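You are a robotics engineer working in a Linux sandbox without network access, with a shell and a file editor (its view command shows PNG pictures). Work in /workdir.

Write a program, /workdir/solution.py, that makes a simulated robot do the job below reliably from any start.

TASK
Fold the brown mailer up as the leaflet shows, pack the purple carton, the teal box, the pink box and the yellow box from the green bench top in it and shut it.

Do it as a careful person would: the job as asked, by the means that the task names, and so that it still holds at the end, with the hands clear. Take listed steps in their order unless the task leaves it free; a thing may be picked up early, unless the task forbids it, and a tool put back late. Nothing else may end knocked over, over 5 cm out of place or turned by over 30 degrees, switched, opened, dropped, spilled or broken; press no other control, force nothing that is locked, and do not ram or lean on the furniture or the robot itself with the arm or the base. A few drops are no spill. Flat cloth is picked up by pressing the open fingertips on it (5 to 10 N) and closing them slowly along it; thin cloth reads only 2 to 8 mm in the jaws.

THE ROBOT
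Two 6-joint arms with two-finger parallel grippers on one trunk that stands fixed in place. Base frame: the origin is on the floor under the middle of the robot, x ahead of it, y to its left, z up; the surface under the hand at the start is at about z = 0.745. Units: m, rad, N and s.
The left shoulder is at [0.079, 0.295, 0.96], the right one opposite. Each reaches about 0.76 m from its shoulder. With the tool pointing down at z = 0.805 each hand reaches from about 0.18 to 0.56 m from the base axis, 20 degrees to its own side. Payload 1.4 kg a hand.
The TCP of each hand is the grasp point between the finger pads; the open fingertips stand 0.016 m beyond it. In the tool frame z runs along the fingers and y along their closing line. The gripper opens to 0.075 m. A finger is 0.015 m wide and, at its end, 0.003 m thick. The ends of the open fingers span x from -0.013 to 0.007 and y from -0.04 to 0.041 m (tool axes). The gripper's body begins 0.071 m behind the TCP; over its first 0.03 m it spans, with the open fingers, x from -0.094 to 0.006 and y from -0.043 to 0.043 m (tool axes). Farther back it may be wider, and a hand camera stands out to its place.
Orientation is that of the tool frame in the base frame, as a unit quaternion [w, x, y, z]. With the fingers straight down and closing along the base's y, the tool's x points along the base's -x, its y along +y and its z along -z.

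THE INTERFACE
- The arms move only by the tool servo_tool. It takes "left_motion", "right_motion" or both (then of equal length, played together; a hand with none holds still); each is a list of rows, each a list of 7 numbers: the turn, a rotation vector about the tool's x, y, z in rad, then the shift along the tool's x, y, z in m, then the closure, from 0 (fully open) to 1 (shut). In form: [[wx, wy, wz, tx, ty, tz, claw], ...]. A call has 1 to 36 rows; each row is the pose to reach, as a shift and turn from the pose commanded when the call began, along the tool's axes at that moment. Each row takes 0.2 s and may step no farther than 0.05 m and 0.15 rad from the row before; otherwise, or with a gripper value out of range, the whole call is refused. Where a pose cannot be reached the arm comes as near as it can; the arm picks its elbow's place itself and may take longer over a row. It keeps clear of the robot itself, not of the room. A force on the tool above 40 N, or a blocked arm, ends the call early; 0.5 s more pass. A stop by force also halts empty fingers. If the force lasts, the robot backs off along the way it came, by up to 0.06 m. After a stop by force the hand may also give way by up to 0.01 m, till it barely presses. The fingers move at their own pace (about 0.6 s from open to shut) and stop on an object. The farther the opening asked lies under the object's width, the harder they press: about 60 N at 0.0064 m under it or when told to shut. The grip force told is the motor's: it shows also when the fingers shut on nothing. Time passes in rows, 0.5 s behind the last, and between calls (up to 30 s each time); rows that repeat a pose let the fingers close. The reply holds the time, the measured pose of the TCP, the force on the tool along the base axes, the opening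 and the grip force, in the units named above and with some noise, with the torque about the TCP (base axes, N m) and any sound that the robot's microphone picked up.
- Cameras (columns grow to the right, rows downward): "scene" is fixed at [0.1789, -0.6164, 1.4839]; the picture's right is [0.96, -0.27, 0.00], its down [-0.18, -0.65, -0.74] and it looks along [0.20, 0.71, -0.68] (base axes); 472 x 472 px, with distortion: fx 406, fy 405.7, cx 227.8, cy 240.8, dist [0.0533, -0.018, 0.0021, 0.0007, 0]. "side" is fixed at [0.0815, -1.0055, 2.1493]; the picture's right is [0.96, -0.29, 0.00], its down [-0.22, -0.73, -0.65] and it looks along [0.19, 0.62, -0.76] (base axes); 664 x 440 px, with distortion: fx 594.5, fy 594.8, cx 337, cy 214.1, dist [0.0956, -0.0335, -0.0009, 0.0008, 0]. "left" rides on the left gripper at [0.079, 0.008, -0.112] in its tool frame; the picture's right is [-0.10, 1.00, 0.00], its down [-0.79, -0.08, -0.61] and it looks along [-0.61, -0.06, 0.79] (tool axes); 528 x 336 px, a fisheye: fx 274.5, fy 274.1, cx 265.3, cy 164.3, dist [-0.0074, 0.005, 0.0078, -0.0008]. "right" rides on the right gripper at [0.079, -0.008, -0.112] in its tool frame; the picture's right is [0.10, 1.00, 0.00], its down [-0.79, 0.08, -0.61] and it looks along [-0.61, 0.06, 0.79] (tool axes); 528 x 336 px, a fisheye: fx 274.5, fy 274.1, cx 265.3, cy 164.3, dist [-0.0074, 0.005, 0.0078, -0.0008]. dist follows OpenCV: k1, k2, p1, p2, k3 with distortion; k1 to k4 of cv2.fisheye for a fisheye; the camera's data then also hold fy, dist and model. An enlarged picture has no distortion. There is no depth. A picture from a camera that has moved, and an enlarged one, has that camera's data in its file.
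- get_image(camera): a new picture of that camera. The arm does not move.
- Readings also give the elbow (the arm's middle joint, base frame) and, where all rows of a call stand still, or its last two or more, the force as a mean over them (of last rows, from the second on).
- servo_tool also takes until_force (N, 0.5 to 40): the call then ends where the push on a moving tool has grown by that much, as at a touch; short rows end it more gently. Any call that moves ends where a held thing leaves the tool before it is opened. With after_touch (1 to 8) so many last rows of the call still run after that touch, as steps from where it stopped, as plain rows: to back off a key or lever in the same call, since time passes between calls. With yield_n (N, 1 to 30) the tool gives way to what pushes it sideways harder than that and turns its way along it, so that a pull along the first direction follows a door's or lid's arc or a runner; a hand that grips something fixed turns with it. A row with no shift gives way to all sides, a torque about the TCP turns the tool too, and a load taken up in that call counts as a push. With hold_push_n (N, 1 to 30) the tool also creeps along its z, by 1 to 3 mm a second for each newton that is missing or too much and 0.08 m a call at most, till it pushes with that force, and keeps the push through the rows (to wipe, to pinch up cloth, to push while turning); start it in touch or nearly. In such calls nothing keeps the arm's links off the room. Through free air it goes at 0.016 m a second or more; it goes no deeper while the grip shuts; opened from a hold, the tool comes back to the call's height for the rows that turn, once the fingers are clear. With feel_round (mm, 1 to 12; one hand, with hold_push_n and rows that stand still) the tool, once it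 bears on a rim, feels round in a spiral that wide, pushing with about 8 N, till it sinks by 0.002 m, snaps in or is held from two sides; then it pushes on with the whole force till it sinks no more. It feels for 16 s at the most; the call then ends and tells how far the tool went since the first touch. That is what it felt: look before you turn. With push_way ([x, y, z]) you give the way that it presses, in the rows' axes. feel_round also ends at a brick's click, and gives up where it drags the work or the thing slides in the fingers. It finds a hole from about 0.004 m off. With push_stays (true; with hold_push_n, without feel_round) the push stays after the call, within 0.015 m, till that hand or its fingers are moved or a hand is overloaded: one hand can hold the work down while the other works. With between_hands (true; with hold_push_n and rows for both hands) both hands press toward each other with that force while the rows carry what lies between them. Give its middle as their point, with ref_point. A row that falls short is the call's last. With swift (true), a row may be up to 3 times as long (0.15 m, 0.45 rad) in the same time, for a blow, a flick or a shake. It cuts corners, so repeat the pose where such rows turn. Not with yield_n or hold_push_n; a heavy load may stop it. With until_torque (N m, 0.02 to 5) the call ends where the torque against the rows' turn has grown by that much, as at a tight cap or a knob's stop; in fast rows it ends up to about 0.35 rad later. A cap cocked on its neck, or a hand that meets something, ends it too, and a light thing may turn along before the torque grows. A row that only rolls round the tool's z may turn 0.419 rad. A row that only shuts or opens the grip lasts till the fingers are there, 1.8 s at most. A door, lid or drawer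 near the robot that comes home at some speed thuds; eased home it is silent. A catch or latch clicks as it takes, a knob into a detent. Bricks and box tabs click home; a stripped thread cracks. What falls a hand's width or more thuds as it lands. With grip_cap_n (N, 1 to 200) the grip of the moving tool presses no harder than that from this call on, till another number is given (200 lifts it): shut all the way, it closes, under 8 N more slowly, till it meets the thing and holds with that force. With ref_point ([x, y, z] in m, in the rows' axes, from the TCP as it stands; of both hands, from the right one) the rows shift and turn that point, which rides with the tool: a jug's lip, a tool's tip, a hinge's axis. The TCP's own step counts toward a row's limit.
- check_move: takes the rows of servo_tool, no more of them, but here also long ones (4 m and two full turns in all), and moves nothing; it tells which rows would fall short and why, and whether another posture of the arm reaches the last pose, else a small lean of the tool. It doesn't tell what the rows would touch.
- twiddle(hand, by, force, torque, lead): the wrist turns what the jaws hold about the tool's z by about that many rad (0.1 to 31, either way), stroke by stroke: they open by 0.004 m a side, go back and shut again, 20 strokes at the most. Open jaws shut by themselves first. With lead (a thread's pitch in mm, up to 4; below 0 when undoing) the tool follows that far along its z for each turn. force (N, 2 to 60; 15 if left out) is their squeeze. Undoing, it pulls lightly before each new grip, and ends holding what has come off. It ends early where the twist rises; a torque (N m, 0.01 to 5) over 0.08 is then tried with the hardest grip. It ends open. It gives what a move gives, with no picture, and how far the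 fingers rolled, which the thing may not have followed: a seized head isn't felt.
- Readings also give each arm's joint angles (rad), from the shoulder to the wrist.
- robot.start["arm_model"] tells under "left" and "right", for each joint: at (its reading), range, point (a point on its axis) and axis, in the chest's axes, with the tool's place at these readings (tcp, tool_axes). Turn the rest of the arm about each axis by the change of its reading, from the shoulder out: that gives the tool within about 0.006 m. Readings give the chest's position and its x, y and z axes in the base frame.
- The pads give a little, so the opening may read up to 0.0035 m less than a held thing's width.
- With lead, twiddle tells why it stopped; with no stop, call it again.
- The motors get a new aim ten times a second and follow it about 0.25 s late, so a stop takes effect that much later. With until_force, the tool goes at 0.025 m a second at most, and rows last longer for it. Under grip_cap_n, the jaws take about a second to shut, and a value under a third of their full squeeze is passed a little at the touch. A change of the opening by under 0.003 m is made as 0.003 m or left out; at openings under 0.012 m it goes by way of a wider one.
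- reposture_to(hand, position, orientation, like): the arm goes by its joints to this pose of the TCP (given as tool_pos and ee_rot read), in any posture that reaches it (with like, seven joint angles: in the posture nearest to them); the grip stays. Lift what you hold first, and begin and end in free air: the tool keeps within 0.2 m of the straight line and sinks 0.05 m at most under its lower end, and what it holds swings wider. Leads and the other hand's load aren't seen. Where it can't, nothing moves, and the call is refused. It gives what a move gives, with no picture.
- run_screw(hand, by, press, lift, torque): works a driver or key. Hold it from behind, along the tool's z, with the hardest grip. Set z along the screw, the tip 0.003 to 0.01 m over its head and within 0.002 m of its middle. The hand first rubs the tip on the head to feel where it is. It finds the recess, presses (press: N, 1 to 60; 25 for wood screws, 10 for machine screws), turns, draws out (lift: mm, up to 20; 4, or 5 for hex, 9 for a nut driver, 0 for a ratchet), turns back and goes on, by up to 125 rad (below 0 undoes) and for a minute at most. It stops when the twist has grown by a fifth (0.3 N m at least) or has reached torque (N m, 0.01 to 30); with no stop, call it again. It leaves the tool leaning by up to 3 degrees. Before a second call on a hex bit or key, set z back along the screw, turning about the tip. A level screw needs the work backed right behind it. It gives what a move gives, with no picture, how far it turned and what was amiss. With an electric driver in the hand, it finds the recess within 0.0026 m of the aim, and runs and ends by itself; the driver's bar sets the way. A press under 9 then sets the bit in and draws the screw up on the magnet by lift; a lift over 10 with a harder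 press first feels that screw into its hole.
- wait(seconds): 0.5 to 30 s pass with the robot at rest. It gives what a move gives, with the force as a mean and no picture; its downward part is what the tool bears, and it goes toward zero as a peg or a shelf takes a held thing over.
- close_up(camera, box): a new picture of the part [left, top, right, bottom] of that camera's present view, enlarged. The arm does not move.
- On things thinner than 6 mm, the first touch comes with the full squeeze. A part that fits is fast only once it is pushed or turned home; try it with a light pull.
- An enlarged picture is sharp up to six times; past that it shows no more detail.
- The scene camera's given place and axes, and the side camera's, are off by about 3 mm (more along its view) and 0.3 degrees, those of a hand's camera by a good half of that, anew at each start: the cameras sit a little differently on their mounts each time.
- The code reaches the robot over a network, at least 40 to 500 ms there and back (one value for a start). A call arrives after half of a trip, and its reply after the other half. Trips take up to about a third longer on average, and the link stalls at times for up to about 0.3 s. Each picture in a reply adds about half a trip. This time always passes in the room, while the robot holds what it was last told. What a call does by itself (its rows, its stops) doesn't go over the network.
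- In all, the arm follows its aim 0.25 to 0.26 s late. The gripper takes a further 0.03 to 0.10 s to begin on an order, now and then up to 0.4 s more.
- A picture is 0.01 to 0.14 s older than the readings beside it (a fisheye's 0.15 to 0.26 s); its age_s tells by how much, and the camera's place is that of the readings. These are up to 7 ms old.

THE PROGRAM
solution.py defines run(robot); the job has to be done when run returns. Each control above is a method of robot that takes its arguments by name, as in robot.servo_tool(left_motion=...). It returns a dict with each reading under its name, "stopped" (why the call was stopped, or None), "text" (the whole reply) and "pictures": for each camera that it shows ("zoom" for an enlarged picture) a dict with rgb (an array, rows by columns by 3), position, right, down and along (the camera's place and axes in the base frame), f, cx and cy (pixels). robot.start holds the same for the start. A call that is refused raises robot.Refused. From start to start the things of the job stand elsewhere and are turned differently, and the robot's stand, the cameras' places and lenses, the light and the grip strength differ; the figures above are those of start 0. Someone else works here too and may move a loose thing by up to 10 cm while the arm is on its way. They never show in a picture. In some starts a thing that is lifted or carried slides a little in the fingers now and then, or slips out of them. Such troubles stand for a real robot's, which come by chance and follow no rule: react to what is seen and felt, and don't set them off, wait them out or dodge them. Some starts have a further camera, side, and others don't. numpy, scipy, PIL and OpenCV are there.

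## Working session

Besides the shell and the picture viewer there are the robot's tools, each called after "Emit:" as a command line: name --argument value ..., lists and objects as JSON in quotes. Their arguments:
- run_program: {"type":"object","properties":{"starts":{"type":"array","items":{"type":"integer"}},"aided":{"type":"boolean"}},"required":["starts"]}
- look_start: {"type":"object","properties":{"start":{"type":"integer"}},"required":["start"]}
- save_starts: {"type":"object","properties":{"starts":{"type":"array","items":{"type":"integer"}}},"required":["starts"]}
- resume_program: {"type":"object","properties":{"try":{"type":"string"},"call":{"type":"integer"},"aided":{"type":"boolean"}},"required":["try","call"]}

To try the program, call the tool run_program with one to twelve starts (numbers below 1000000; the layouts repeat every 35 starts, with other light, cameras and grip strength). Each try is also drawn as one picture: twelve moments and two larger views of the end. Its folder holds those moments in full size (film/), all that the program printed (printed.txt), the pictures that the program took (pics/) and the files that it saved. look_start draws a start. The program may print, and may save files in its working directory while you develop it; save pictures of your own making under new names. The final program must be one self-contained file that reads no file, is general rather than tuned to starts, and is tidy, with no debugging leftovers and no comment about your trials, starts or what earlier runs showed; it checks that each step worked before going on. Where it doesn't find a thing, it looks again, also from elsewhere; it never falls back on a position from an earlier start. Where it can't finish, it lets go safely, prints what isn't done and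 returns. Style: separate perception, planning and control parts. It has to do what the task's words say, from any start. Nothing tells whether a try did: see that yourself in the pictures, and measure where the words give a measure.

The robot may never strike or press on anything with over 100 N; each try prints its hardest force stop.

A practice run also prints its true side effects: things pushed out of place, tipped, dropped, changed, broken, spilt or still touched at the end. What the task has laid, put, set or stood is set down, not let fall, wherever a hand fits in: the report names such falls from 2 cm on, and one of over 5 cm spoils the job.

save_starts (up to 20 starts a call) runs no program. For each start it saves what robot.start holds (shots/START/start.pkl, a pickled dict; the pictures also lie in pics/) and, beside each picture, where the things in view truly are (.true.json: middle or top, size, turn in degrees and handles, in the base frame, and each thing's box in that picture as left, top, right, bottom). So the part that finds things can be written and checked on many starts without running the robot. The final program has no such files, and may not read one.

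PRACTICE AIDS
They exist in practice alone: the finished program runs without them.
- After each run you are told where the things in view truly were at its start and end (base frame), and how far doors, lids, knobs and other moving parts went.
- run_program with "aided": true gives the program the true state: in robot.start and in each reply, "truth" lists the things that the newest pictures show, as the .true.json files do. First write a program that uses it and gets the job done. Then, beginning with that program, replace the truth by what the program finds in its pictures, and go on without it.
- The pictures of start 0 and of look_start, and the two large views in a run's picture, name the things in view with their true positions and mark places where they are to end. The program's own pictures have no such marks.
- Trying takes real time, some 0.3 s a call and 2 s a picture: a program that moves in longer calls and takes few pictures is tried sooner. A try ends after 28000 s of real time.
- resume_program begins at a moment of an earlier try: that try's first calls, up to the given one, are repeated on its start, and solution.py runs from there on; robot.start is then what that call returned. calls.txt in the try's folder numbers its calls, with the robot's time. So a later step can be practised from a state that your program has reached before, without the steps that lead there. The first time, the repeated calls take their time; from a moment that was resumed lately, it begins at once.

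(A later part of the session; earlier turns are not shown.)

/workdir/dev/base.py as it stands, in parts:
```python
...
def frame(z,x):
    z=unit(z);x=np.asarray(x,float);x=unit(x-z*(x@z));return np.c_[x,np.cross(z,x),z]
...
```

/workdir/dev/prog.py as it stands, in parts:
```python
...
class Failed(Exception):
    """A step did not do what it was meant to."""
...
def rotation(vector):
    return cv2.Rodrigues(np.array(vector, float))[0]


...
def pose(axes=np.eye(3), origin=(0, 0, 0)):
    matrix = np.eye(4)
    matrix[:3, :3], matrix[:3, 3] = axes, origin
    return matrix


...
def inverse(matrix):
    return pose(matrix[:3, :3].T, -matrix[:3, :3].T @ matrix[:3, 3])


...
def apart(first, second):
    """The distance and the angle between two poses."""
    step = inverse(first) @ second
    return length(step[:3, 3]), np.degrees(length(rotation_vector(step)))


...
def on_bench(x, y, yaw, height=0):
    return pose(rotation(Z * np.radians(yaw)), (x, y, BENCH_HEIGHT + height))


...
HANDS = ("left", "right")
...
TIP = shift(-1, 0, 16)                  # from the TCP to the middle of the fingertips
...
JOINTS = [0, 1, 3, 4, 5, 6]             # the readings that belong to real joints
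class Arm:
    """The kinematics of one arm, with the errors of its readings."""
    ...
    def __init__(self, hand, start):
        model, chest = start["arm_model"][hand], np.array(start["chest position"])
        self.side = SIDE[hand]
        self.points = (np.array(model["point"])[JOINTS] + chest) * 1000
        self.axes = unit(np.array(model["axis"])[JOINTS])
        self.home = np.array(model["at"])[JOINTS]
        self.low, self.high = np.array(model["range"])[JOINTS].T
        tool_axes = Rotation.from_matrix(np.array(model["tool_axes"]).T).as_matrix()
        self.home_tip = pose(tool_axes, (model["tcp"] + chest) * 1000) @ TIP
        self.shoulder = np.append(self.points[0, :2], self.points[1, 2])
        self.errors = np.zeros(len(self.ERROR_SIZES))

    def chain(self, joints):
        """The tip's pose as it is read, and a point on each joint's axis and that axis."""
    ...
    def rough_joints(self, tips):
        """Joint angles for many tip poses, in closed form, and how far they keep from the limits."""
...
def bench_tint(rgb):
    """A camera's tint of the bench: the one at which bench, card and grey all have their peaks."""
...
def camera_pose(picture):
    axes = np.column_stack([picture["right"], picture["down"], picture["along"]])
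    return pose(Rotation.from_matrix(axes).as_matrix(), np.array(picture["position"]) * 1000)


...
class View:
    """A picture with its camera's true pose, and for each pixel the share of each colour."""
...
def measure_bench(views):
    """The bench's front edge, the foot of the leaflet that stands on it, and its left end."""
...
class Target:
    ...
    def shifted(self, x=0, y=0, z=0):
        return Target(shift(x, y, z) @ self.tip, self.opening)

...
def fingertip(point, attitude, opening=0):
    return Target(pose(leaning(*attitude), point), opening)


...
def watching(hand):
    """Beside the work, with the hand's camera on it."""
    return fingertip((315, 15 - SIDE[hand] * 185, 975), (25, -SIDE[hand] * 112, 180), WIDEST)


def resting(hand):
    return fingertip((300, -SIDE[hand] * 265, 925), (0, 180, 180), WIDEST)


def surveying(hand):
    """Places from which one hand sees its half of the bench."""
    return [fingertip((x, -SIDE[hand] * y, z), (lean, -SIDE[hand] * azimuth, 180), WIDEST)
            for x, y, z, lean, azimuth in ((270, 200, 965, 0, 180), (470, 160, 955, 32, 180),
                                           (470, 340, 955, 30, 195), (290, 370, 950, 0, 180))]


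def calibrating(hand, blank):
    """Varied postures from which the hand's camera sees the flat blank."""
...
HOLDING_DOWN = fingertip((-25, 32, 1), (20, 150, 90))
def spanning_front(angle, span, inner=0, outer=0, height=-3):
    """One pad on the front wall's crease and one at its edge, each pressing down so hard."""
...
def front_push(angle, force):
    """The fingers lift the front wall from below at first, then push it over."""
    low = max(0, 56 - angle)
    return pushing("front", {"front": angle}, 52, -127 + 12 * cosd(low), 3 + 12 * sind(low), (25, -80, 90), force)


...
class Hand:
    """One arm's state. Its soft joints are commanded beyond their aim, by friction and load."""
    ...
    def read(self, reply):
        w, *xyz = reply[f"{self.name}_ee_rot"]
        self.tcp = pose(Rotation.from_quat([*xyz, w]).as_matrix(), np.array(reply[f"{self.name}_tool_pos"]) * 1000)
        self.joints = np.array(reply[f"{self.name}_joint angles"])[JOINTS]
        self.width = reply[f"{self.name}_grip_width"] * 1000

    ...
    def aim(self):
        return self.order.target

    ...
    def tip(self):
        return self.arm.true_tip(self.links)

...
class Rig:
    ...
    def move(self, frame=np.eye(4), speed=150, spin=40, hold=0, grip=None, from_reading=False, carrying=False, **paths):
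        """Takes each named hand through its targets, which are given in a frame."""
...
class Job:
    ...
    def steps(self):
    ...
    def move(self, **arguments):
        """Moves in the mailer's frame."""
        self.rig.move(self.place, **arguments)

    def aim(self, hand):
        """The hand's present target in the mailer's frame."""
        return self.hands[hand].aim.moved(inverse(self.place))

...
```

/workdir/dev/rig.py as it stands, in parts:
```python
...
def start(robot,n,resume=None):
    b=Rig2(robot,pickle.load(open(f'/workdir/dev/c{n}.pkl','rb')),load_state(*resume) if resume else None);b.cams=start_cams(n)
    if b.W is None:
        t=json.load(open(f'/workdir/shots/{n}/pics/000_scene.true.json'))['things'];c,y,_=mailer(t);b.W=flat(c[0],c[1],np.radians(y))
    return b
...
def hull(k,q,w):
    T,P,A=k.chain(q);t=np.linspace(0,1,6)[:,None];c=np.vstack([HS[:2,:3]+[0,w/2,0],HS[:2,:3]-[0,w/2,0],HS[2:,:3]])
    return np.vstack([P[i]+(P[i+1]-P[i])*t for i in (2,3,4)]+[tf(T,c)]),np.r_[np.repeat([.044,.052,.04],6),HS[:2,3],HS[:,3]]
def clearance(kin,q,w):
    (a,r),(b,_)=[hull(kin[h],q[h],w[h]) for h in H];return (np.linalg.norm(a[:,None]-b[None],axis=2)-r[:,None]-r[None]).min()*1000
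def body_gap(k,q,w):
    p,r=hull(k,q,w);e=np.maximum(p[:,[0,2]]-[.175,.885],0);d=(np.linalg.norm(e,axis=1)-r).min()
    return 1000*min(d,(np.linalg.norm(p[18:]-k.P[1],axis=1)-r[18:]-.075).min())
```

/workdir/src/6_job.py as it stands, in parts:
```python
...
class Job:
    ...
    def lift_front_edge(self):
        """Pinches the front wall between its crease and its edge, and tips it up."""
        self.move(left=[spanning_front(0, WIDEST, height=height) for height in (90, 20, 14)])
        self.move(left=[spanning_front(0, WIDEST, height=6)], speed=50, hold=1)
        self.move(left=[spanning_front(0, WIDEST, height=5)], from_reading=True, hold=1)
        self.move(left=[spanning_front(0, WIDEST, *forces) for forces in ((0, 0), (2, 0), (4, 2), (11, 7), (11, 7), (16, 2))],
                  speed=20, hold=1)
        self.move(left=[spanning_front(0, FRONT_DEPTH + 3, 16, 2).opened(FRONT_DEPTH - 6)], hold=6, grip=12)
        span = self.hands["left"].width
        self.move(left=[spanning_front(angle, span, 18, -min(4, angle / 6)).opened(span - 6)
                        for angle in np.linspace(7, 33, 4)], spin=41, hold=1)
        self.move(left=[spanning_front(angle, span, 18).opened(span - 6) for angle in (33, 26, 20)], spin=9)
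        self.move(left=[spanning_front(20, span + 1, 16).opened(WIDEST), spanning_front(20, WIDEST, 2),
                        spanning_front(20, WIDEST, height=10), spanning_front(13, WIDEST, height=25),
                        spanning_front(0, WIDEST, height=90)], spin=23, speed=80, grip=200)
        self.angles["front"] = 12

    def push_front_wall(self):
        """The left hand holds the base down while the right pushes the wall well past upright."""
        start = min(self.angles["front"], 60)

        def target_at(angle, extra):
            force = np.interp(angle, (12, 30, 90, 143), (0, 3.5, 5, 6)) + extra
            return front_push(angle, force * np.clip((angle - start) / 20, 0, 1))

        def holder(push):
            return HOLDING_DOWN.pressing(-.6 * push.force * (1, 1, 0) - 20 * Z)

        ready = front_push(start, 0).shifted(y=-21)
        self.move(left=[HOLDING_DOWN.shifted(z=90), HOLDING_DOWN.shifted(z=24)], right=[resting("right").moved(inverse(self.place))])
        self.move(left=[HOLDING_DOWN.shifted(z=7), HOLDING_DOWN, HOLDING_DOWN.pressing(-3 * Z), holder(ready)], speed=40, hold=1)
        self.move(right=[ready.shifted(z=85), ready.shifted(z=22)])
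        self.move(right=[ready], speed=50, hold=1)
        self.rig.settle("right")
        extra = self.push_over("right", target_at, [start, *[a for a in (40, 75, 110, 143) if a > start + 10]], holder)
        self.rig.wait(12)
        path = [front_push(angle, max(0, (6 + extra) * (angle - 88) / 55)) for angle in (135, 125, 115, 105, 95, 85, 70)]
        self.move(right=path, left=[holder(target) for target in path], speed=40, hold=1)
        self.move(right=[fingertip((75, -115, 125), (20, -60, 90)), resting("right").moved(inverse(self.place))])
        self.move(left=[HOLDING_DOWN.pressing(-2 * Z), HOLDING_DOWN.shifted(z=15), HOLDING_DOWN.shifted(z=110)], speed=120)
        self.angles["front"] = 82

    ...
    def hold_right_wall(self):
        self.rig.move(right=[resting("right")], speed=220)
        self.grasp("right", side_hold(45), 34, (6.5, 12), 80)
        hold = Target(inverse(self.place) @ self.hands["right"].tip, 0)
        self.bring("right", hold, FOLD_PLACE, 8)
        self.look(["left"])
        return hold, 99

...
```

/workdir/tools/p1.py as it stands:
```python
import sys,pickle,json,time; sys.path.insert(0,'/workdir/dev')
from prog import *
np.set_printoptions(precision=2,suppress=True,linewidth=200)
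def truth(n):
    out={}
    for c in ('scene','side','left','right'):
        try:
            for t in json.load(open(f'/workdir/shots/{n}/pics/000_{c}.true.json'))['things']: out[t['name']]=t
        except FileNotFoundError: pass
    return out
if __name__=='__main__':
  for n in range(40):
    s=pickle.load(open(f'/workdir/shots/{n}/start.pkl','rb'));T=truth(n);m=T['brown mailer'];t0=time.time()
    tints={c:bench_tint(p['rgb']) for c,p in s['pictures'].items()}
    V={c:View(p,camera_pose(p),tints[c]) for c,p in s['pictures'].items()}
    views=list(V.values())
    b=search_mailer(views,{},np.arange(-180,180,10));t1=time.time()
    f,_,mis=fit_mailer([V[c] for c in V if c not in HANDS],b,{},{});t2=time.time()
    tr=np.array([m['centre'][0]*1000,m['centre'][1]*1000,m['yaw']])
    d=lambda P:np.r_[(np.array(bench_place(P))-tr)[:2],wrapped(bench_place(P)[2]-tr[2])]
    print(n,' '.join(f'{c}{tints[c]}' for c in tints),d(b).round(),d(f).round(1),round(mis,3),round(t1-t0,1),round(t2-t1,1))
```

```bash
cd /workdir; cat > tools/cls.py <<'E'
import sys; sys.path.insert(0,'/workdir/tools')
from p1 import *
PAL={"bench":(0,110,0),"card":(200,140,60),"grey":(170,170,170),"floor":(90,90,90),"wood":(110,60,10),"purple":(150,0,255),"teal":(0,230,230),"pink":(255,100,170),"yellow":(255,255,0)}
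def cls(v): return np.uint8(sum(v.share[k][...,None]*np.array(c) for k,c in PAL.items()))
if __name__=='__main__':
    rows=[]
    for a in sys.argv[1:]:
        n,c=a.split(':');p=pickle.load(open(f'/workdir/shots/{n}/start.pkl','rb'))['pictures'][c];v=View(p,camera_pose(p),bench_tint(p['rgb']))
        rows.append(np.vstack([cv2.resize(x,(480,330)) for x in (v.rgb,cls(v))]))
    cv2.imwrite('/workdir/v/a.png',np.hstack(rows)[...,::-1])
E
rm -f v/a.png; python3 tools/cls.py 15:side 7:left 6:scene
```

```text
(no output)
```

View /workdir/v/a.png

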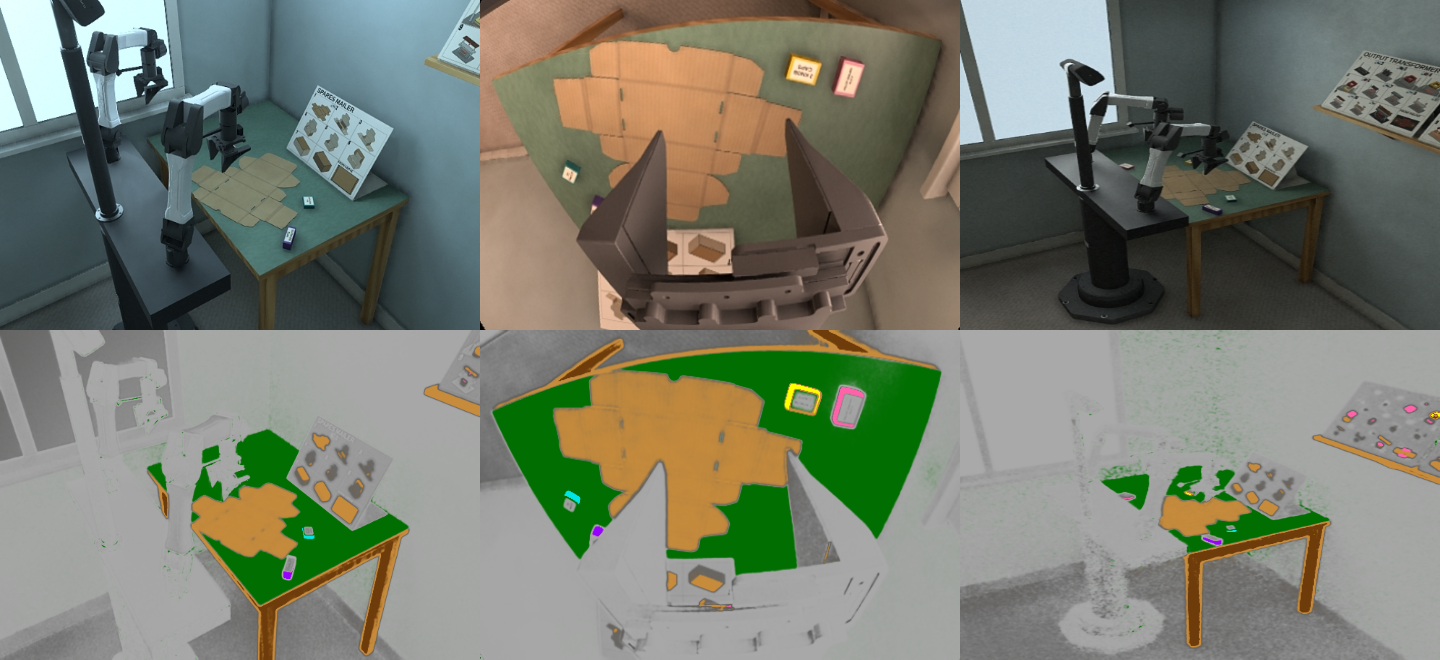

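```bash
cd /workdir; sed -n 1,60p dev/arm.py; cat > tools/dry2.py <<'E'
import sys,pickle,inspect,collections; sys.path.insert(0,'/workdir/dev'); sys.path.insert(0,'/workdir/tools')
import rig as OLD
from arm import Kin
from p1 import truth
import prog
from prog import *
class Mock:
    class Refused(Exception): pass
    def __init__(s,n):
        s.start=pickle.load(open(f'/workdir/shots/{n}/start.pkl','rb'));s.kin={h:Kin(s.start['arm_model'][h]) for h in HANDS}
        s.arm={h:Arm(h,s.start) for h in HANDS};s.q={h:np.array(s.start[h+'_joint angles'])[JOINTS] for h in HANDS};s.qc=dict(s.q)
        s.C={h:Hand(h,s.start).tcp for h in HANDS};s.t=0;s.w={h:75 for h in HANDS};s.n=0;s.warn=collections.OrderedDict();s.pics=0
    def reply(s):
        r={'stopped':None,'text':'','heard':'click','t':s.t}
        for h in HANDS:
            T=s.arm[h].chain(s.q[h])[0]@inverse(TIP);w=Rotation.from_matrix(T[:3,:3]).as_quat()
            r.update({h+'_tool_pos':T[:3,3]/1000,h+'_ee_rot':[w[3],*w[:3]],h+'_grip_width':s.w[h]/1000,h+'_joint angles':np.insert(s.q[h],2,0)})
        return r
    def note(s,k,v):
        f=[x for x in inspect.stack(0) if isinstance(x.frame.f_locals.get('self'),Job) and x.function not in('move','until','<lambda>','<dictcomp>')]
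        key=(k,'/'.join(f'{x.function}:{x.lineno}' for x in f[:2]));s.warn[key]=min(s.warn.get(key,999),round(v,2))
    def servo_tool(s,**kw):
        hs=[h for h in HANDS if h+'_motion' in kw];C=dict(s.C);s.n+=1;worst={}
        for i in range(len(kw[hs[0]+'_motion'])):
            for h in hs:
                r=kw[h+'_motion'][i];T=C[h]@pose(rotation(r[:3]),np.array(r[3:6])*1000);d,a=apart(s.C[h],T);assert d<=50 and a<=8.59
                s.C[h]=T;Tm=T.copy();Tm[:3,3]/=1000;q,e=s.kin[h].ik(Tm,s.qc[h]);s.qc[h]=q
                s.q[h]=np.clip(s.q[h],q-Hand.LAG_RISING,q+Hand.LAG_FALLING);s.w[h]=75*(1-r[6])
                def W(k,v): worst[k]=min(worst.get(k,999),v)
                if e>1e-3: W('ik '+h,-e*1000)
                m=min((q-s.arm[h].low).min(),(s.arm[h].high-q).min())
                if m<.03: W(f'limit {h} j{np.argmin(np.minimum(q-s.arm[h].low,s.arm[h].high-q))}',m)
                b=OLD.body_gap(s.kin[h],q,s.w[h]/1000)
                if b<0: W('body '+h,b)
                p,rad=OLD.hull(s.kin[h],s.q[h],s.w[h]/1000);lo=((p[:,2]-rad)*1000-745)[np.r_[0:18,23:len(p)]].min()
                if lo<-5: W('low '+h,lo)
            c=OLD.clearance(s.kin,s.qc,{h:s.w[h]/1000 for h in HANDS})
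            if c<8: W('arms',c)
            s.t+=.2
        for k,v in worst.items(): s.note(k,v)
        s.t+=.9
        return s.reply()
    def wait(s,seconds): s.t+=seconds;return s.reply()
class J(Job):
    def __init__(s,robot,n):
        super().__init__(robot);s.T=truth(n);s.robot=robot;s.n=n
        s.eyes.whole=s.eyes.close=lambda *a:None
        w=s.rig._read
    def survey(s):
        m=s.T['brown mailer'];s.place=on_bench(m['centre'][0]*1000,m['centre'][1]*1000,m['yaw'])
        s.rig.move(**{hand: surveying(hand)[:1] for hand in HANDS}, hold=1)
        for P in zip(*[[watching(h),*calibrating(h,s.place),watching(h),*surveying(h),watching(h),surveying(h)[-1]] for h in HANDS]): s.rig.move(**{h:[p] for h,p in zip(HANDS,P)},speed=200,hold=1)
        p=s.robot.start['pictures'];V=[View(x,camera_pose(x),bench_tint(x['rgb'])) for c,x in p.items() if c not in HANDS]
        s.bench=BENCH.get(s.n) or measure_bench(V)
        for k,b in s.boxes.items():
            t=s.T.get(k) or {'centre':[.5,.45],'yaw':0};b.place=on_bench(t['centre'][0]*1000,t['centre'][1]*1000,t['yaw']+90)
    def look(s,hands,unsure=None):
        away={h:[watching(h)] for h in hands if apart(s.hands[h].aim.tip,watching(h).tip)[0]>1}
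        if away: s.rig.move(**away,speed=220,hold=1)
        s.robot.pics+=len(hands)+2
    def locate(s,box,views,near=None): return True
    def shut(s,hand,widths): super().shut(hand,(-1,99))
    def pick(s,hand,box,grasp,squared,width):
        s.robot.said.append(f'{box.colour[0]}{hand[0]}');return super().pick(hand,box,grasp,squared,0)
    def shows_inside(s,box,above):
        prog.search_box=lambda *a:s.place[:3,3];return super().shows_inside(box,above)
    def fold_wing(s,hand):
        try: super().fold_wing(hand)
        except Failed as f:
            if 'wing' not in str(f): raise
    def lift_front_edge(s): super().lift_front_edge()
BENCH={}
def one(n,verbose=False):
    r=Mock(n);r.said=[];j=J(r,n);ts=[];err=''
    for name,step in j.steps():
        t=r.t
        try: step()
        except Failed as f: err=f'{name}: {f}';break
        ts.append(round(r.t-t))
    return n,ts,r.n,err,np.round(j.bench),''.join(r.said),r.warn
if __name__=='__main__':
    from multiprocessing import Pool
    seen={}
    for n,ts,calls,err,bench,said,warn in Pool(2).imap(one,[int(a) for a in sys.argv[1:]] or range(35)):
        print(n,ts,calls,bench,said,err,flush=True)
        for k,v in warn.items(): seen.setdefault(k,[]).append((v,n))
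    for k,v in seen.items(): print(k,len(v),sorted(v)[:4])
E
export OMP_NUM_THREADS=1; time python3 tools/dry2.py 24
```

```text
from model import *
from scipy.optimize import least_squares
FRIC_P=np.array([8,23,15,22,18,20])*1e-3
FRIC_N=np.array([6,29,20,27,20,20])*1e-3
TIP=np.array([-0.001,0,0.016])
QMID=np.array([.5,.5,1.6,.8,1.57,0])
def grav(T,P,A):
    pts=[(P[1]+P[2])/2,(P[2]+P[3])/2,P[4],tf(T,[-.044,0,-.1])];tau=np.zeros(6)
    for p,mm,f in zip(pts,[1.4,1.0,.7,.9],[1,2,3,5]):
        d=p-P[:f+1];tau[:f+1]+=-9.81*mm*(A[:f+1,0]*d[:,1]-A[:f+1,1]*d[:,0])
    return tau
# calibration vector: offsets 6, sag 3, play 1, base 6, mount 6
PRIOR=np.r_[.02,.03,.03,.08,.03,.04, .05,.08,.1, .003, .01,.01,.006,.005,.005,.01, .002,.002,.003,.003,.003,.003]
def true_pose(kin,p,q,way=0):
    g=grav(*kin.chain(q));d=p[:6]-p[9]*np.asarray(way,float);d[1:4]+=p[6:9]*(g[1:4]-[8,5,.8])*.01
    return pose(rot(p[13:16]),p[10:13]+[.3,0,.8]-rot(p[13:16])@[.3,0,.8])@kin.fk(q+d)
def calibrate(kin,data):
    def f(x,show=False):
        out=[]
        for q,way,Tt in data:
            P=true_pose(kin,x,q,way)@pose(rot(x[19:22]),x[16:19]);out.append(np.r_[(P-Tt)[:3,3]*1000,rvec(P[:3,:3]@Tt[:3,:3].T)*200]/.5)
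        return np.array(out)*.5 if show else np.r_[np.ravel(out),x/PRIOR]
    x=least_squares(f,np.zeros(22)).x
    return x,f(x,True)
class Rig(Bot):
    def __init__(s,robot,cal,state=None):
        super().__init__(robot);s.cal=cal;s.way={h:np.zeros(6) for h in H};s.out=open('log.txt','w')
        s.qd={h:s.q(h) for h in H};s.states={}
        if state: s.C,s.g,s.qd,s.way,s.n=[state[k] for k in ('C','g','qd','way','n')]
        s.qc={h:s.kin[h].ik(s.C[h],s.q(h))[0] for h in H}
    def say(s,*a): print(*a,file=s.out,flush=True)
    def true(s,h,q=None): return true_pose(s.kin[h],s.cal[h],s.q(h) if q is None else q,s.way[h])
    def tip(s,h): return s.true(h)@pose(p=TIP)
    def aim(s,h): return true_pose(s.kin[h],s.cal[h],s.qd[h])@pose(p=TIP)
    def solve(s,h,T,q):
        T=T@pose(p=-TIP);k=s.kin[h]
        for _ in range(3):
            q,e=k.ik(T@inv(true_pose(k,s.cal[h],q))@k.fk(q),q)
        return q,e
    def move(s,v=0.15,w=0.6,tag='',ff=1.0,hold=0,**kw):
        """fingertip paths in true coordinates"""
        paths={h:kw.pop(h) for h in H if h in kw};paths={h:(p if isinstance(p,list) else [p]) for h,p in paths.items()}
        C=s.C;s.C={h:s.aim(h) for h in H};R=s.rows(paths,v,w);s.C=C
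        out={};qs={}
        for h in R:
            q=s.qd[h];way=s.way[h].copy();out[h]=[];qs[h]=[];worst=0;ref=q.copy()
            for T,g in R[h]:
                qn,e=s.solve(h,T,q);worst=max(worst,e);d=qn-ref;mv=np.abs(d)>.0015;way[mv]=np.sign(d[mv]);ref[mv]=qn[mv];q=qn
                qc=q+ff*way*(np.where(way>0,FRIC_P,FRIC_N)+s.cal[h][9]);out[h].append((s.kin[h].fk(qc),g));qs[h].append((q,way.copy()))
            out[h]+=[out[h][-1]]*hold;qs[h]+=[qs[h][-1]]*hold
            if worst>1e-3: s.say('!! reach',tag,h,round(worst,4),np.round(q,2))
        o2={h:[] for h in out};q2={h:[] for h in out};cur=dict(s.C)
        for i in range(len(next(iter(out.values())))):
            D=[inv(cur[h])@out[h][i][0] for h in out];k=int(max(max(np.linalg.norm(d[:3,3])/.049,np.linalg.norm(rvec(d[:3,:3]))/.148) for d in D))+1
            for h in out:
                o2[h]+=[(interp(cur[h],out[h][i][0],j/k),out[h][i][1]) for j in range(1,k+1)];q2[h]+=[qs[h][i]]*k;cur[h]=out[h][i][0]
        out,qs=o2,q2
        n=len(next(iter(out.values())))
        for a in range(0,n,36):
            args={}
Trying again: a pose is out of reach.
Trying again: a pose is out of reach.
Trying again: a pose is out of reach.
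Trying again: a pose is out of reach.
Trying again: a pose is out of reach.
Trying again: a pose is out of reach.
Trying again: a pose is out of reach.
Trying again: a pose is out of reach.
24 [50, 111] 198 [290. 780. 590.] plylprpltrtl raise the front wall: the front wall does not stand
('arms', 'lift_front_edge:1542/attempt:1532') 1 [(np.float64(-3.23), 24)]
('arms', 'lift_front_edge:1552/attempt:1532') 1 [(np.float64(-6.15), 24)]
real	0m6.825s
user	0m6.693s
sys	0m0.105s
```

```bash
cd /workdir; python3 - <<'E'
import re
s=open('tools/dry2.py').read()
s=s.replace("BENCH={}\n","""BENCH={}
_jf=Arm.joints_for
def jf(s,tip):
    try: return _jf(s,tip)
    except Failed:
        f=[x for x in inspect.stack(0) if isinstance(x.frame.f_locals.get('self'),Job) and x.function not in('move','until','<lambda>','<dictcomp>')]
        q,m=s.rough_joints(tip[None]);raise Failed('reach '+'/'.join(f'{x.function}:{x.lineno}' for x in f[:2])+f' side {s.side} tip {tip[:3,3].round()} z {tip[:3,2].round(2)} q {q[0].round(2)} m {m[0]:.2f}')
Arm.joints_for=jf
""")
s=s.replace("min(s.warn.get(key,999),round(v,2))","min(s.warn.get(key,999),round(float(v),2))")
open('tools/dry2.py','w').write(s)
E
cat > tools/l.sh <<'E'
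cd /workdir; cat src/[1-6]_*.py > dev/prog.py; for n in "$@"; do sed -n "${n}p" dev/prog.py; done
E
export OMP_NUM_THREADS=1; python3 tools/dry2.py 24 | uniq; python3 -c "
import sys;sys.path.insert(0,'dev')
from prog import *
import pickle
a=Arm('left',pickle.load(open('shots/0/start.pkl','rb')));print(a.low,a.high,a.shoulder)"
```

```text
24 [50, 111] 198 [290. 780. 590.] plylprpltrtl raise the front wall: the front wall does not stand
('arms', 'lift_front_edge:1542/attempt:1532') 1 [(-3.23, 24)]
('arms', 'lift_front_edge:1552/attempt:1532') 1 [(-6.15, 24)]
[-2.58309 -1.53589  0.03491 -1.53589  0.03491 -2.05949] [3.01942 2.05949 3.05433 1.53589 3.10669 2.05949] [ 60.  299.9 959.9]
```

```bash
cd /workdir; export OMP_NUM_THREADS=1; python3 -u tools/dry2.py 24 | uniq
```

```text
Trying again: reach push_front_wall:1578/attempt:1534 side 1 tip [363. -93. 870.] z [ 0.11  0.32 -0.94] q [ 0.59  0.09  2.17  0.59  1.36 -2.19] m -0.13.
24 [50, 111] 198 [290. 780. 590.] plylprpltrtl raise the front wall: the front wall does not stand
('arms', 'lift_front_edge:1542/attempt:1532') 1 [(-3.23, 24)]
('arms', 'lift_front_edge:1552/attempt:1532') 1 [(-6.15, 24)]
```

```bash
cd /workdir; ls runs | tail -30; ls runs/*043*; ls keep; 
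```

```text
045_start24
046_start24
047_start24
048_start24
049_start24
050_start24
051_start24
052_start24
053_start24
054_start24
055_start1
055_start2
055_start3
055_start4
055_start5
055_start6
055_start7
055_start8
056_start24
057_start24
058_start24
059_start24
060_start24
061_start24
062_start24
063_start24
064_start24
065_start24
066_start24
067_start24
calls.txt
film
film.png
log.txt
pics
printed.txt
solution.py
states.pkl
ops_067.py
```

```bash
cd /workdir; for r in 042 043 047 048 049 050 058 067; do echo "--- $r"; cat runs/${r}_start24/solution.py; done; cat runs/043_start24/log.txt | cut -c1-220
```

```text
--- 042
import sys; sys.path.insert(0,'/workdir/dev')
from ops import *
RESUME=('040_start24',9)
@guarded
def run(robot):
    b=start(robot,24,RESUME);b.W=flat(.43,.038,np.radians(-73))
    b.go(right=park(b,'right'),quiet=True)
    popup(b,'left',(-55,-59),(-55,-127),'front',10,-1,top=33,key='front',N=16,cap=12)
    P,o=(-25,32),(20,150,90);press(b,'left',P,o,20)
    def hold(F):
        e=O(b,(*P,1),*o);return Wp(e.T,0,F=np.array([-.6*F[0],-.6*F[1],-20]))
    def A(t,f,s=12):
        k=max(0,56-t);ang=dict(front=t);return K(b,'front',ang,48,-127+s*cd(k),(25,-85,90),f,out=3+s*sd(k))
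    b.go(right=[O(b,(48,-140,z),25,-85,90) for z in(90,30)],quiet=True);b.go(right=O(b,(48,-138,8),25,-85,90),v=.05,hold=1,tag='pre')
    f=lambda t:np.interp(t,[12,30,90,143],[0,3.5,5,6])
    x=push(b,'right',lambda t,x:A(t,f(t)+x*min(1,(t-12)/20)),[12,40,75,110,143],hold);b.see((0,0,30),150)
    P_=[A(t,max(0,(6+x)*(t-88)/55)) for t in(135,125,115,105,95,85,70)];b.go(right=P_,left=[hold(p.wr[:3]) for p in P_],v=.04,hold=1,tag='back')
    b.go(right=[O(b,(70,-110,120),20,-60,90),park(b,'right')],quiet=True);lift(b,'left',P,o);b.see((0,0,30),200)
--- 043
import sys; sys.path.insert(0,'/workdir/dev')
from ops import *
RESUME=('042_start24',26)
@guarded
def run(robot):
    b=start(robot,24,RESUME)
    P,o=(-25,32),(20,150,90);x=-1.3
    def hold(F):
        e=O(b,(*P,1),*o);return Wp(e.T,0,F=np.array([-.6*F[0],-.6*F[1],-20]))
    def A(t,f,s=12):
        k=max(0,56-t);ang=dict(front=t);return K(b,'front',ang,48,-127+s*cd(k),(25,-85,90),f,out=3+s*sd(k))
    for i in range(2):
        b.last=robot.wait(seconds=12);b.n+=1;b.truth=b.last.get('truth');b.log('wait',['right'])
    P_=[A(t,max(0,(6+x)*(t-88)/55)) for t in(135,125,115,105,95,85,70)];b.go(right=P_,left=[hold(p.wr[:3]) for p in P_],v=.04,hold=1,tag='back')
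    b.go(right=[O(b,(70,-110,120),20,-60,90)],quiet=True);lift(b,'left',P,o);b.go(left=park(b,'left'),quiet=True)
    a=b.ang().get('front',80);g=wall_grip(a)
    if g[0,0]<0: g=wall_grip(a,side=-1)
    b.go(right=[Wp(off(b.W@g,z=-z),40) for z in(50,30,0)],hold=1,tag='over');b.go(right=Wp(b.W@g,0),hold=4,tag='grip');b.track()
    W1=flat(.40,.04,np.radians(-70));b.go(right=Wp(tilted(W1,dz=2)@g,0),v=.06,hold=1,tag='move')
    for p in(8,16): b.go(right=Wp(tilted(W1,pitch=p,dz=1)@g,0),w=.3,hold=1,tag=f'pitch{p}')
    b.see((0,60,30),260)
    b.go(right=Wp(tilted(W1,dz=1)@g,0),w=.3,hold=1,tag='flat')
    b.go(right=Wp(tilted(W1,roll=6)@g,0),w=.3,hold=1,tag='roll');b.see((0,60,30),260)
    b.go(right=Wp(tilted(W1)@g,0),w=.3,hold=1,tag='flat')
--- 047
import sys; sys.path.insert(0,'/workdir/dev')
from ops import *
RESUME=('043_start24',40)
@guarded
def run(robot):
    b=start(robot,24,RESUME);Wf=lambda y,x=.40:flat(x,.04,np.radians(y));b.W=W=Wf(-48);al=24;be=29
    g=wall_grip(83.5,side=-1);g2=wall_grip(78,side=-1);E=lambda th:eg(th,be,118,108);T=propped(W,al)@E(0)
    b.go(right=[Wp(tilted(W,dz=3)@g,0),Wp(propped(W,al)@g2,0)],w=.5,v=.1,hold=1,tag='prop')
    b.go(left=[Wp(propped(W,al)@eg(0,be_,x,y),60) for be_,x,y in((20,185,95),(be,118,108))],hold=1,tag='at');b.see((-100,100,100),130)
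    b.go(left=Wp(T,0),hold=4,tag='grip')
    if width(b,'left')>8 and b.truth: b.see((-100,100,100),130,'side');return
    G=propped(W,al)@g2;b.go(right=[Wp(G,40),Wp(G,40),Wp(off(G,z=-50),40),park(b,'right',200)],tag='free');b.see((0,50,60),250)
    def A(t,k=1):
        y,x,a=table(t,[(0,-48,.40,al),(30,-60,.40,al*.5),(60,-75,.41,0),(100,-88,.42,0),(140,-88,.42,0)]);Wt=Wf(y,x);M=k*(.03+.002*t)
        return Wp(propped(Wt,a)@E(t),0,F=(0,0,-M/.118),M=Wt[:3,0]*M*.6)
    t0=0
    for t in(30,60,100,138):
        b.go(left=[A(s) for s in np.linspace(t0,t,5)[1:]],v=.08,w=.5,hold=1,tag=f't{t}');t0=t
    b.track();b.see((0,0,60),220);dwell(b,20,['left'])
    T=[Wp(Wf(-88,.42)@E(t),0,F=(0,0,-1-2*(t-85)/55)) for t in(125,110,95,85)];b.go(left=T,w=.4,hold=1,tag='back')
    T=T[-1].T;b.go(left=[Wp(T,30),Wp(T,30),Wp(off(T,z=-60),30),park(b,'left')],tag='off');b.track();b.see((0,20,60),220)
--- 048
import sys; sys.path.insert(0,'/workdir/dev')
from ops import *
RESUME=('047_start24',52)
@guarded
def run(robot):
    b=start(robot,24,RESUME);Wf=lambda y,x=.40:flat(x,.04,np.radians(y));be=29;E=lambda th:eg(th,be,118,108)
    for i in range(4): dwell(b,30,['left'])
    T=[Wp(Wf(-88,.42)@E(t),0,F=(0,0,-1-2*(t-85)/55)) for t in(125,110,95,85)];b.go(left=T,w=.4,hold=1,tag='back')
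    T=T[-1].T;b.go(left=[Wp(T,30),Wp(T,30),Wp(off(T,z=-60),30),park(b,'left')],right=Wp(pose(DOWN,[.25,-.42,.95]),0),tag='off');b.track();b.see((0,20,60),220);b.log('')
    for i in range(2): dwell(b,30,[])
--- 049
import sys; sys.path.insert(0,'/workdir/dev')
from ops import *
RESUME=('048_start24',58)
@guarded
def run(robot):
    b=start(robot,24,RESUME);b.W=flat(.418,.034,np.radians(-88))
    take(b,'right',76,to=flat(.385,0,-np.pi/2))
    ear(b,'left','front',90);ear(b,'left','back',76);b.see((-60,0,40),130,'side');b.track()
    G=handle('right');b.go(right=[Wp(b.W@G,0),Wp(tilted(b.W,roll=7)@G,0)],left=[SW(b,'left',(275,-10,z),60,0) for z in(90,14)],tag='roll')
    b.go(left=SW(b,'left',(215,-10,14),60,0),v=.08,hold=1,tag='under')
    b.go(right=[Wp(b.W@G,0),Wp(b.W@G,0,F=(0,0,-14))],left=side(b,'left',18,6),v=.05,hold=1,tag='flat');b.track()
    for P in([(30,14),(45,22)],[(60,30),(75,38),(90,48)],[(90,c) for c in(60,75,90)],[(90,c) for c in(105,120,135)],[(90,c) for c in(150,165,176)]):
        b.go(left=[side(b,'left',*p) for p in P],v=.06,hold=1,tag=str(P[-1]))
        if P[-1][1] in(90,135): b.see((-90,0,60),110,'side')
    T=side(b,'left',90,176,0).T;b.go(left=Wp(T,0),hold=4,tag='squeeze')
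    b.go(left=[Wp(T,25),Wp(T,25),Wp(off(T,z=-60),25),park(b,'left')],tag='off');b.see((-60,0,40),130,'side')
--- 050
import sys; sys.path.insert(0,'/workdir/dev')
from ops import *
RESUME=('049_start24',67)
@guarded
def run(robot):
    b=start(robot,24,RESUME)
    ear(b,'left','back',69);b.go(left=park(b,'left'),quiet=True);drop(b,'right',None)
    take(b,'left',b.ang().get('front',85))
    ear(b,'right','front',90);ear(b,'right','back',b.ang().get('back',66));b.go(right=park(b,'right'),quiet=True);drop(b,'left',None);b.see((0,0,40),150)
    A=b.ang();g=b.W@ear_grip('left',A.get('back',66),A.get('Lback_ear',80))
    b.go(left=[Wp(off(g,z=-z),40) for z in(70,0)],hold=1,quiet=True);b.go(left=Wp(g,0),hold=3,tag='eargrip');b.track()
    G=ear_grip('left',90,88);b.go(left=Wp(b.W@G,0,F=(0,0,-4)),v=.05,hold=1,tag='upright');b.track()
    roll_side(b,'right',G,240,8,(135,));b.see((60,0,40),130)
--- 058
import sys; sys.path.insert(0,'/workdir/dev')
from ops import *
RESUME=('050_start24',97)
@guarded
def run(robot):
    b=start(robot,24,RESUME);b.W=flat(.402,-.012,np.radians(-84))
    lock(b,'right')
    g=SW(b,'right',(94.7,-10,45),0,20).T;b.go(right=Wp(g,24),hold=1,quiet=True);b.go(right=Wp(g,0),hold=3,tag='regrip');b.track();G=inv(b.W)@b.tip('right')
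    T=b.aim('left');b.go(left=[Wp(T,0),Wp(T,30),Wp(T,30),Wp(off(T,z=-80),30),park(b,'left')],tag='free')
    b.W=flat(.40,0,np.radians(-93));b.go(right=[Wp(tilted(b.W,dz=2)@G,0)],v=.08,tag='move')
    roll_side(b,'left',G,99,10)
    T=b.aim('left');b.go(left=[Wp(off(T,z=-60),24),park(b,'left')],quiet=True)
    b.W=flat(.37,0,np.radians(-90));b.go(right=[Wp(b.aim('right'),0),Wp(tilted(b.W,dz=2)@G,0),Wp(b.W@G,0,F=(0,0,-3))],v=.08,hold=1,tag='move');drop(b,'right',G)
    for h in H:
        m=SG(h);P=lambda z,n=0:O(b,(94.7,-5,z),20,-60,150,0,(0,0,-n),m)
        b.go(**{h:[P(120),P(85)]},quiet=True);b.go(**{h:[P(70),P(70,5),P(70,22)]},v=.05,hold=2,tag='top');b.go(**{h:[P(70,2),P(120),park(b,h)]},tag='up')
    b.go(right=Wp(pose(DOWN,[.25,-.42,.95]),0),quiet=True);b.see((0,0,100),190);b.track()
    lid(b)
def lid(b):
    L=lambda x,w,n=0:LW(b,'left',(x,59-w/2,128),w,(0,0,-n),grip=w if w>5 else 0)
    T=L(84,36).T;b.go(left=[Wp(off(T,z=-90),36),Wp(T,36)],right=park(b,'right',230),hold=1,quiet=True);b.go(left=L(84,2.8),hold=3,tag='hold');b.go(left=L(84,2.8,6),hold=1,tag='down')
    f=lambda t:np.interp(t,[0,30,90,115],[0,2.8,4.2,4.7])
    TK=lambda t,x=0,k=1,out=3:K(b,'tuck',dict(BOX,tuck=t),66,285,(68,0,180),k*f(t)+x,out)
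    T=TK(0,0,0,16).T;b.go(right=[Wp(pose(p=b.D([.06,0,0]))@T,0),Wp(T,0)],quiet=True)
    push(b,'right',TK,[0,45,90,113],holder=lambda F:Wp(L(84,2.8).T,0,F=np.array([-.5*F[0],-.5*F[1],-6])),settle=1)
    b.go(right=[TK(t,0,max(0,(t-62)/51)) for t in range(105,39,-13)],left=L(84,2.8,6),v=.05,quiet=True);b.go(right=off(b.aim('right'),z=-110),tag='tuckoff')
    wing(b,'right');b.see((0,30,130),170)
    b.go(left=[L(84,2.8),L(84,36),L(84,36),Wp(off(L(84,36).T,z=-100),36)],right=Wp(b.aim('right'),0,F=(0,0,-6)),tag='swap')
    wing(b,'left');b.go(right=Wp(b.aim('right'),0),quiet=True);unwing(b,'left');b.go(left=park(b,'left',150),quiet=True);unwing(b,'right');b.track()
    t0=b.ang().get('tuck_flap',65);l0=b.ang().get('lid',0)
    T=wedge(b,l0,t0,18,sink=-25).T;b.go(right=[Wp(pose(p=b.D([.17,-.03,-.02]))@T,75),Wp(T,75)],tag='over');b.see((0,0,130),170)
    b.go(right=[wedge(b,l,t0+l/10,np.interp(l,[0,30,50],[18,8,-2]),sink=2) for l in range(5,51,5)],v=.06,hold=1,tag='lid50');b.see((0,-20,110),130)
    for ts in((80,90),(100,112)): b.go(right=[wedge(b,51,t,sink=2,F=(0,0,-1.3)) for t in ts],v=.03,w=.2,hold=2,tag=f'tuck{ts[-1]}')
    b.go(right=[wedge(b,l,112,sink=2,F=(0,0,-1.5)) for l in(55,60,65)],v=.04,w=.3,hold=1,tag='enter');b.see((0,-20,90),130)
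    b.go(right=[wedge(b,l,100,lam,rear=True,sink=2,F=(0,0,-3)) for l,lam in((67,28),(70,15))],v=.04,w=.3,hold=1,tag='letgo')
    b.go(right=[wedge(b,l,90,10,rear=True,sink=2,F=(0,0,-n)) for l,n in((80,4),(90,6),(90,14))],v=.04,w=.3,hold=2,tag='shut')
    b.go(right=[wedge(b,90,90,10,rear=True,sink=z) for z in(0,-15,-80)]+[Wp(pose(DOWN,[.25,-.42,.95]),0)],tag='off');b.see((0,0,60),130);dwell(b,5,[])
--- 067
import sys; sys.path.insert(0,'/workdir/dev')
from ops import *
RESUME=('058_start24',124)
@guarded
def run(robot):
    b=start(robot,24,RESUME);b.track()
    g=SW(b,'right',(94.7,-10,45),0,20).T;b.go(right=[Wp(off(g,z=-80),34),Wp(g,34)],hold=1,quiet=True);b.go(right=Wp(g,0),hold=3,tag='grip');b.track();G=inv(b.W)@b.tip('right')
    b.W=flat(.39,0,np.radians(-90));b.go(right=[Wp(tilted(b.W,dz=2)@G,0),Wp(b.W@G,0),Wp(b.W@G,0,F=(0,0,-8))],v=.08,hold=1,tag='move');b.track()
    wing(b,'left');
    drop(b,'right',G);A=b.aim('left');b.go(left=Wp(A,0,F=(0,0,-6)),hold=1,tag='down');b.track()
    f=lambda t:np.interp(t,[0,30,90,130],[0,2.6,3.8,4.6])
    TK=lambda t,x=0,k=1,out=3:K(b,'tuck',dict(BOX,tuck=t),-20,290,(np.interp(t,[0,90,125],[38,20,30]),-90,180),k*f(t)+x,out+14*sd(max(0,38-t)))
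    T=TK(0,0,0,12).T;b.go(right=[Wp(pose(p=b.D([.14,0,0]))@T,0),Wp(T,0)],quiet=True)
    push(b,'right',TK,[0,45,90,125],holder=lambda F:Wp(A,0,F=np.array([-.5*F[0],-.5*F[1],-6])),settle=1)
    b.go(right=[TK(t,0,max(0,(t-68)/57)) for t in range(115,45,-13)],left=Wp(A,0,F=(0,0,-6)),v=.05,quiet=True);b.go(right=[pose(p=b.D([x,-.0,.015]))@b.aim('right') for x in(0,.17)],tag='tuckoff');b.track()
    wing(b,'right')
    unwing(b,'right');b.go(right=park(b,'right',200),quiet=True);b.track()
    shut(b,b.ang().get('tuck_flap',65),A)
#27 wait r(47 -13 41) e(-1 4 2) r(1 0 0) F(0.2 1.9 -3.2) R(4 -9 6) w0.0 | [0.429, 0.037, 0.746] -73.0 0 front=139.7 Lfront_ear=-9.8 Rfront_ear=-9.8
#28 wait r(47 -12 42) e(-1 5 3) r(1 1 0) F(0.1 1.6 -2.8) R(2 -8 6) w0.0 | [0.429, 0.037, 0.746] -73.0 0 front=140.3 Lfront_ear=-11.0 Rfront_ear=-11.0
#29 back l(-20 30 4) e(5 -2 3) r(-2 -2 1) F(-0.8 -0.3 -22.9) R(-0 0 25) w0.0 r(47 -82 54) e(-1 0 2) r(0 0 -0) F(0.1 0.9 -1.3) R(-4 6 -2) w0.0 | [0.429, 0.037, 0.746] -73.0 0 front=83.5 Lfront_ear=-0.8 Rfront_ear=-0.8
#31 up l(-22 34 101) e(3 2 1) r(-1 -2 1) F(-0.6 -0.7 -2.5) R(0 1 -3) w0.0 | [0.429, 0.038, 0.747] -73.0 0 front=83.5 Lfront_ear=-0.8 Rfront_ear=-0.8
#33 over r(44 -62 44) e(-1 3 -3) r(-0 -0 2) F(0.1 -0.6 0.8) R(-1 1 3) w40.0 
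#34 grip r(43 -60 44) e(-2 4 -3) r(0 0 1) F(0.2 -0.9 1.3) R(-2 1 4) w2.4 | [0.429, 0.039, 0.747] -71.0 0 front=83.6 Lfront_ear=-0.8 Rfront_ear=-0.8
#35 move r(34 -90 46) e(-2 0 -3) r(-0 0 1) F(0.3 -0.5 1.0) R(-4 7 -2) w2.4 | [0.397, 0.038, 0.748] -69.0 1 front=83.2 Lfront_ear=-0.8 Rfront_ear=-0.8
#36 pitch8 r(37 -100 45) e(2 -3 -2) r(-1 -0 -0) F(-0.1 -0.0 0.8) R(-3 6 -2) w2.4 | [0.396, 0.034, 0.747] -70.0 1 front=75.7 Lfront_ear=-0.8 Rfront_ear=-0.8
#37 pitch16 r(37 -107 43) e(2 -4 -2) r(-1 -0 -0) F(-0.0 0.4 0.4) R(-4 5 -2) w2.4 | [0.394, 0.033, 0.747] -70.0 0 front=68.5 Lfront_ear=-0.8 Rfront_ear=-0.8
#39 flat r(36 -91 49) e(0 -0 1) r(-0 0 0) F(-0.0 -0.3 0.9) R(4 -7 0) w2.4 | [0.398, 0.038, 0.75] -69.0 2 back=1.2 front=81.5 Lfront_ear=-0.8 Rfront_ear=-0.8
#40 roll r(43 -90 66) e(2 -0 -1) r(0 -0 0) F(-0.2 -0.6 0.9) R(-4 6 -0) w2.4 | [0.399, 0.034, 0.77] -70.0 7 back=1.2 front=79.5 Lfront_ear=-0.8 Rback_ear=1.0 Rfront_ear=-0.8 Router=1.3
#42 flat r(34 -94 45) e(-2 -3 -2) r(-0 -0 0) F(0.4 0.5 -0.4) R(5 -6 -1) w2.4 | [0.396, 0.037, 0.748] -70.0 1 back=0.6 front=83.3 Lfront_ear=-0.8 Rback_ear=1.3 Rfront_ear=-0.8 Router=0.6
```

```bash
cd /workdir; cat > tools/q.py <<'E'
import sys,pickle; sys.path.insert(0,'/workdir/dev')
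from prog import *
import prog
np.set_printoptions(precision=2,suppress=True,linewidth=200)
S=pickle.load(open('/workdir/shots/0/start.pkl','rb'));A={h:Arm(h,S) for h in HANDS}
def show(h,W,ts):
    q,m=A[h].rough_joints(np.array([W@t.tip for t in ts]))
    for t,a,b in zip(ts,q,m): print((W@t.tip)[:3,3].round(),a,round(b,2))
E
python3 - <<'E'
import sys; sys.path.insert(0,'tools')
from q import *
for x in (345,400):
    W=on_bench(x,40,-48);print(x)
    show('right',W,[front_push(a,0) for a in (12,40,75,110,143)]+[front_push(12,0).shifted(0,-21,85),fingertip((75,-115,125),(20,-80,90)),fingertip((75,-115,125),(20,-90,90))])
    show('left',W,[HOLDING_DOWN,spanning_front(0,75),spanning_front(33,68)])
E
```

```text
345
[291. -79. 752.] [ 0.9   0.3   2.63 -0.23  1.57 -1.58] 0.42
[300. -70. 777.] [ 0.89  0.22  2.56 -0.08  1.56 -1.59] 0.47
[322. -51. 799.] [ 0.87  0.23  2.41  0.07  1.56 -1.6 ] 0.46
[347. -28. 801.] [ 0.86  0.32  2.27  0.11  1.55 -1.62] 0.44
[367. -10. 784.] [ 0.85  0.45  2.16  0.09  1.55 -1.63] 0.43
[275. -93. 837.] [ 0.91 -0.13  2.59  0.25  1.57 -1.57] 0.47
[310. -93. 870.] [ 0.81 -0.06  2.33  0.52  1.54 -1.67] 0.39
[310. -93. 870.] [ 0.85 -0.03  2.3   0.52  1.61 -1.46] 0.6
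[352.  80. 746.] [0.44 0.6  2.05 0.28 1.29 0.68] 1.01
[314. -70. 744.] [0.98 0.9  1.41 0.67 1.64 0.14] 0.87
[321. -63. 764.] [ 0.72  0.92  1.41  0.68  0.99 -0.02] 0.86
400
[346. -79. 752.] [ 0.74  0.39  2.47 -0.15  1.5  -1.72] 0.34
[355. -70. 777.] [ 0.74  0.33  2.4  -0.02  1.5  -1.72] 0.34
[377. -51. 799.] [ 0.74  0.34  2.25  0.12  1.5  -1.72] 0.34
[402. -28. 801.] [ 0.74  0.44  2.09  0.18  1.5  -1.72] 0.34
[422. -10. 784.] [ 0.74  0.56  1.98  0.17  1.5  -1.72] 0.34
[330. -93. 837.] [ 0.74  0.02  2.45  0.24  1.5  -1.72] 0.34
[365. -93. 870.] [ 0.67  0.1   2.17  0.53  1.49 -1.79] 0.27
[365. -93. 870.] [ 0.71  0.12  2.15  0.53  1.56 -1.59] 0.47
[407.  80. 746.] [0.38 0.74 1.78 0.42 1.28 0.62] 1.11
[369. -70. 744.] [0.89 1.03 1.16 0.78 1.62 0.04] 0.72
[376. -63. 764.] [ 0.65  1.11  1.03  0.91  0.98 -0.11] 0.59
```

```bash
cd /workdir; python3 - <<'E'
s=open('src/6_job.py').read()
s=s.replace("fingertip((75, -115, 125), (20, -60, 90))","fingertip((75, -115, 125), (20, -85, 90))")
s=s.replace("""        self.move(left=[spanning_front(0, WIDEST, height=height) for height in (90, 20, 14)])""","""        self.rig.move(right=[resting("right")], speed=220)
        self.move(left=[spanning_front(0, WIDEST, height=height) for height in (90, 20, 14)])""")
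open('src/6_job.py','w').write(s)
E
sh tools/l.sh; export OMP_NUM_THREADS=1; python3 -u tools/dry2.py 24 | uniq
```

```text
24 [50, 111, 106, 60, 107, 86, 97, 109] 242 [290. 780. 590.] plylprpltrtlplpltlyl 
('low left', 'turn_back_wall:1608/attempt:1587') 1 [(-10.59, 24)]
('low left', 'turn_back_wall:1611/attempt:1587') 1 [(-5.47, 24)]
('arms', 'pack_box:1734/pack:1713') 1 [(2.02, 24)]
('arms', 'set_down:1453/pack_box:1738') 1 [(-16.15, 24)]
('arms', 'shows_inside:1749/pack_box:1742') 1 [(-18.96, 24)]
('body left', 'pick:1436/pack_box:1728') 1 [(-8.97, 24)]
```

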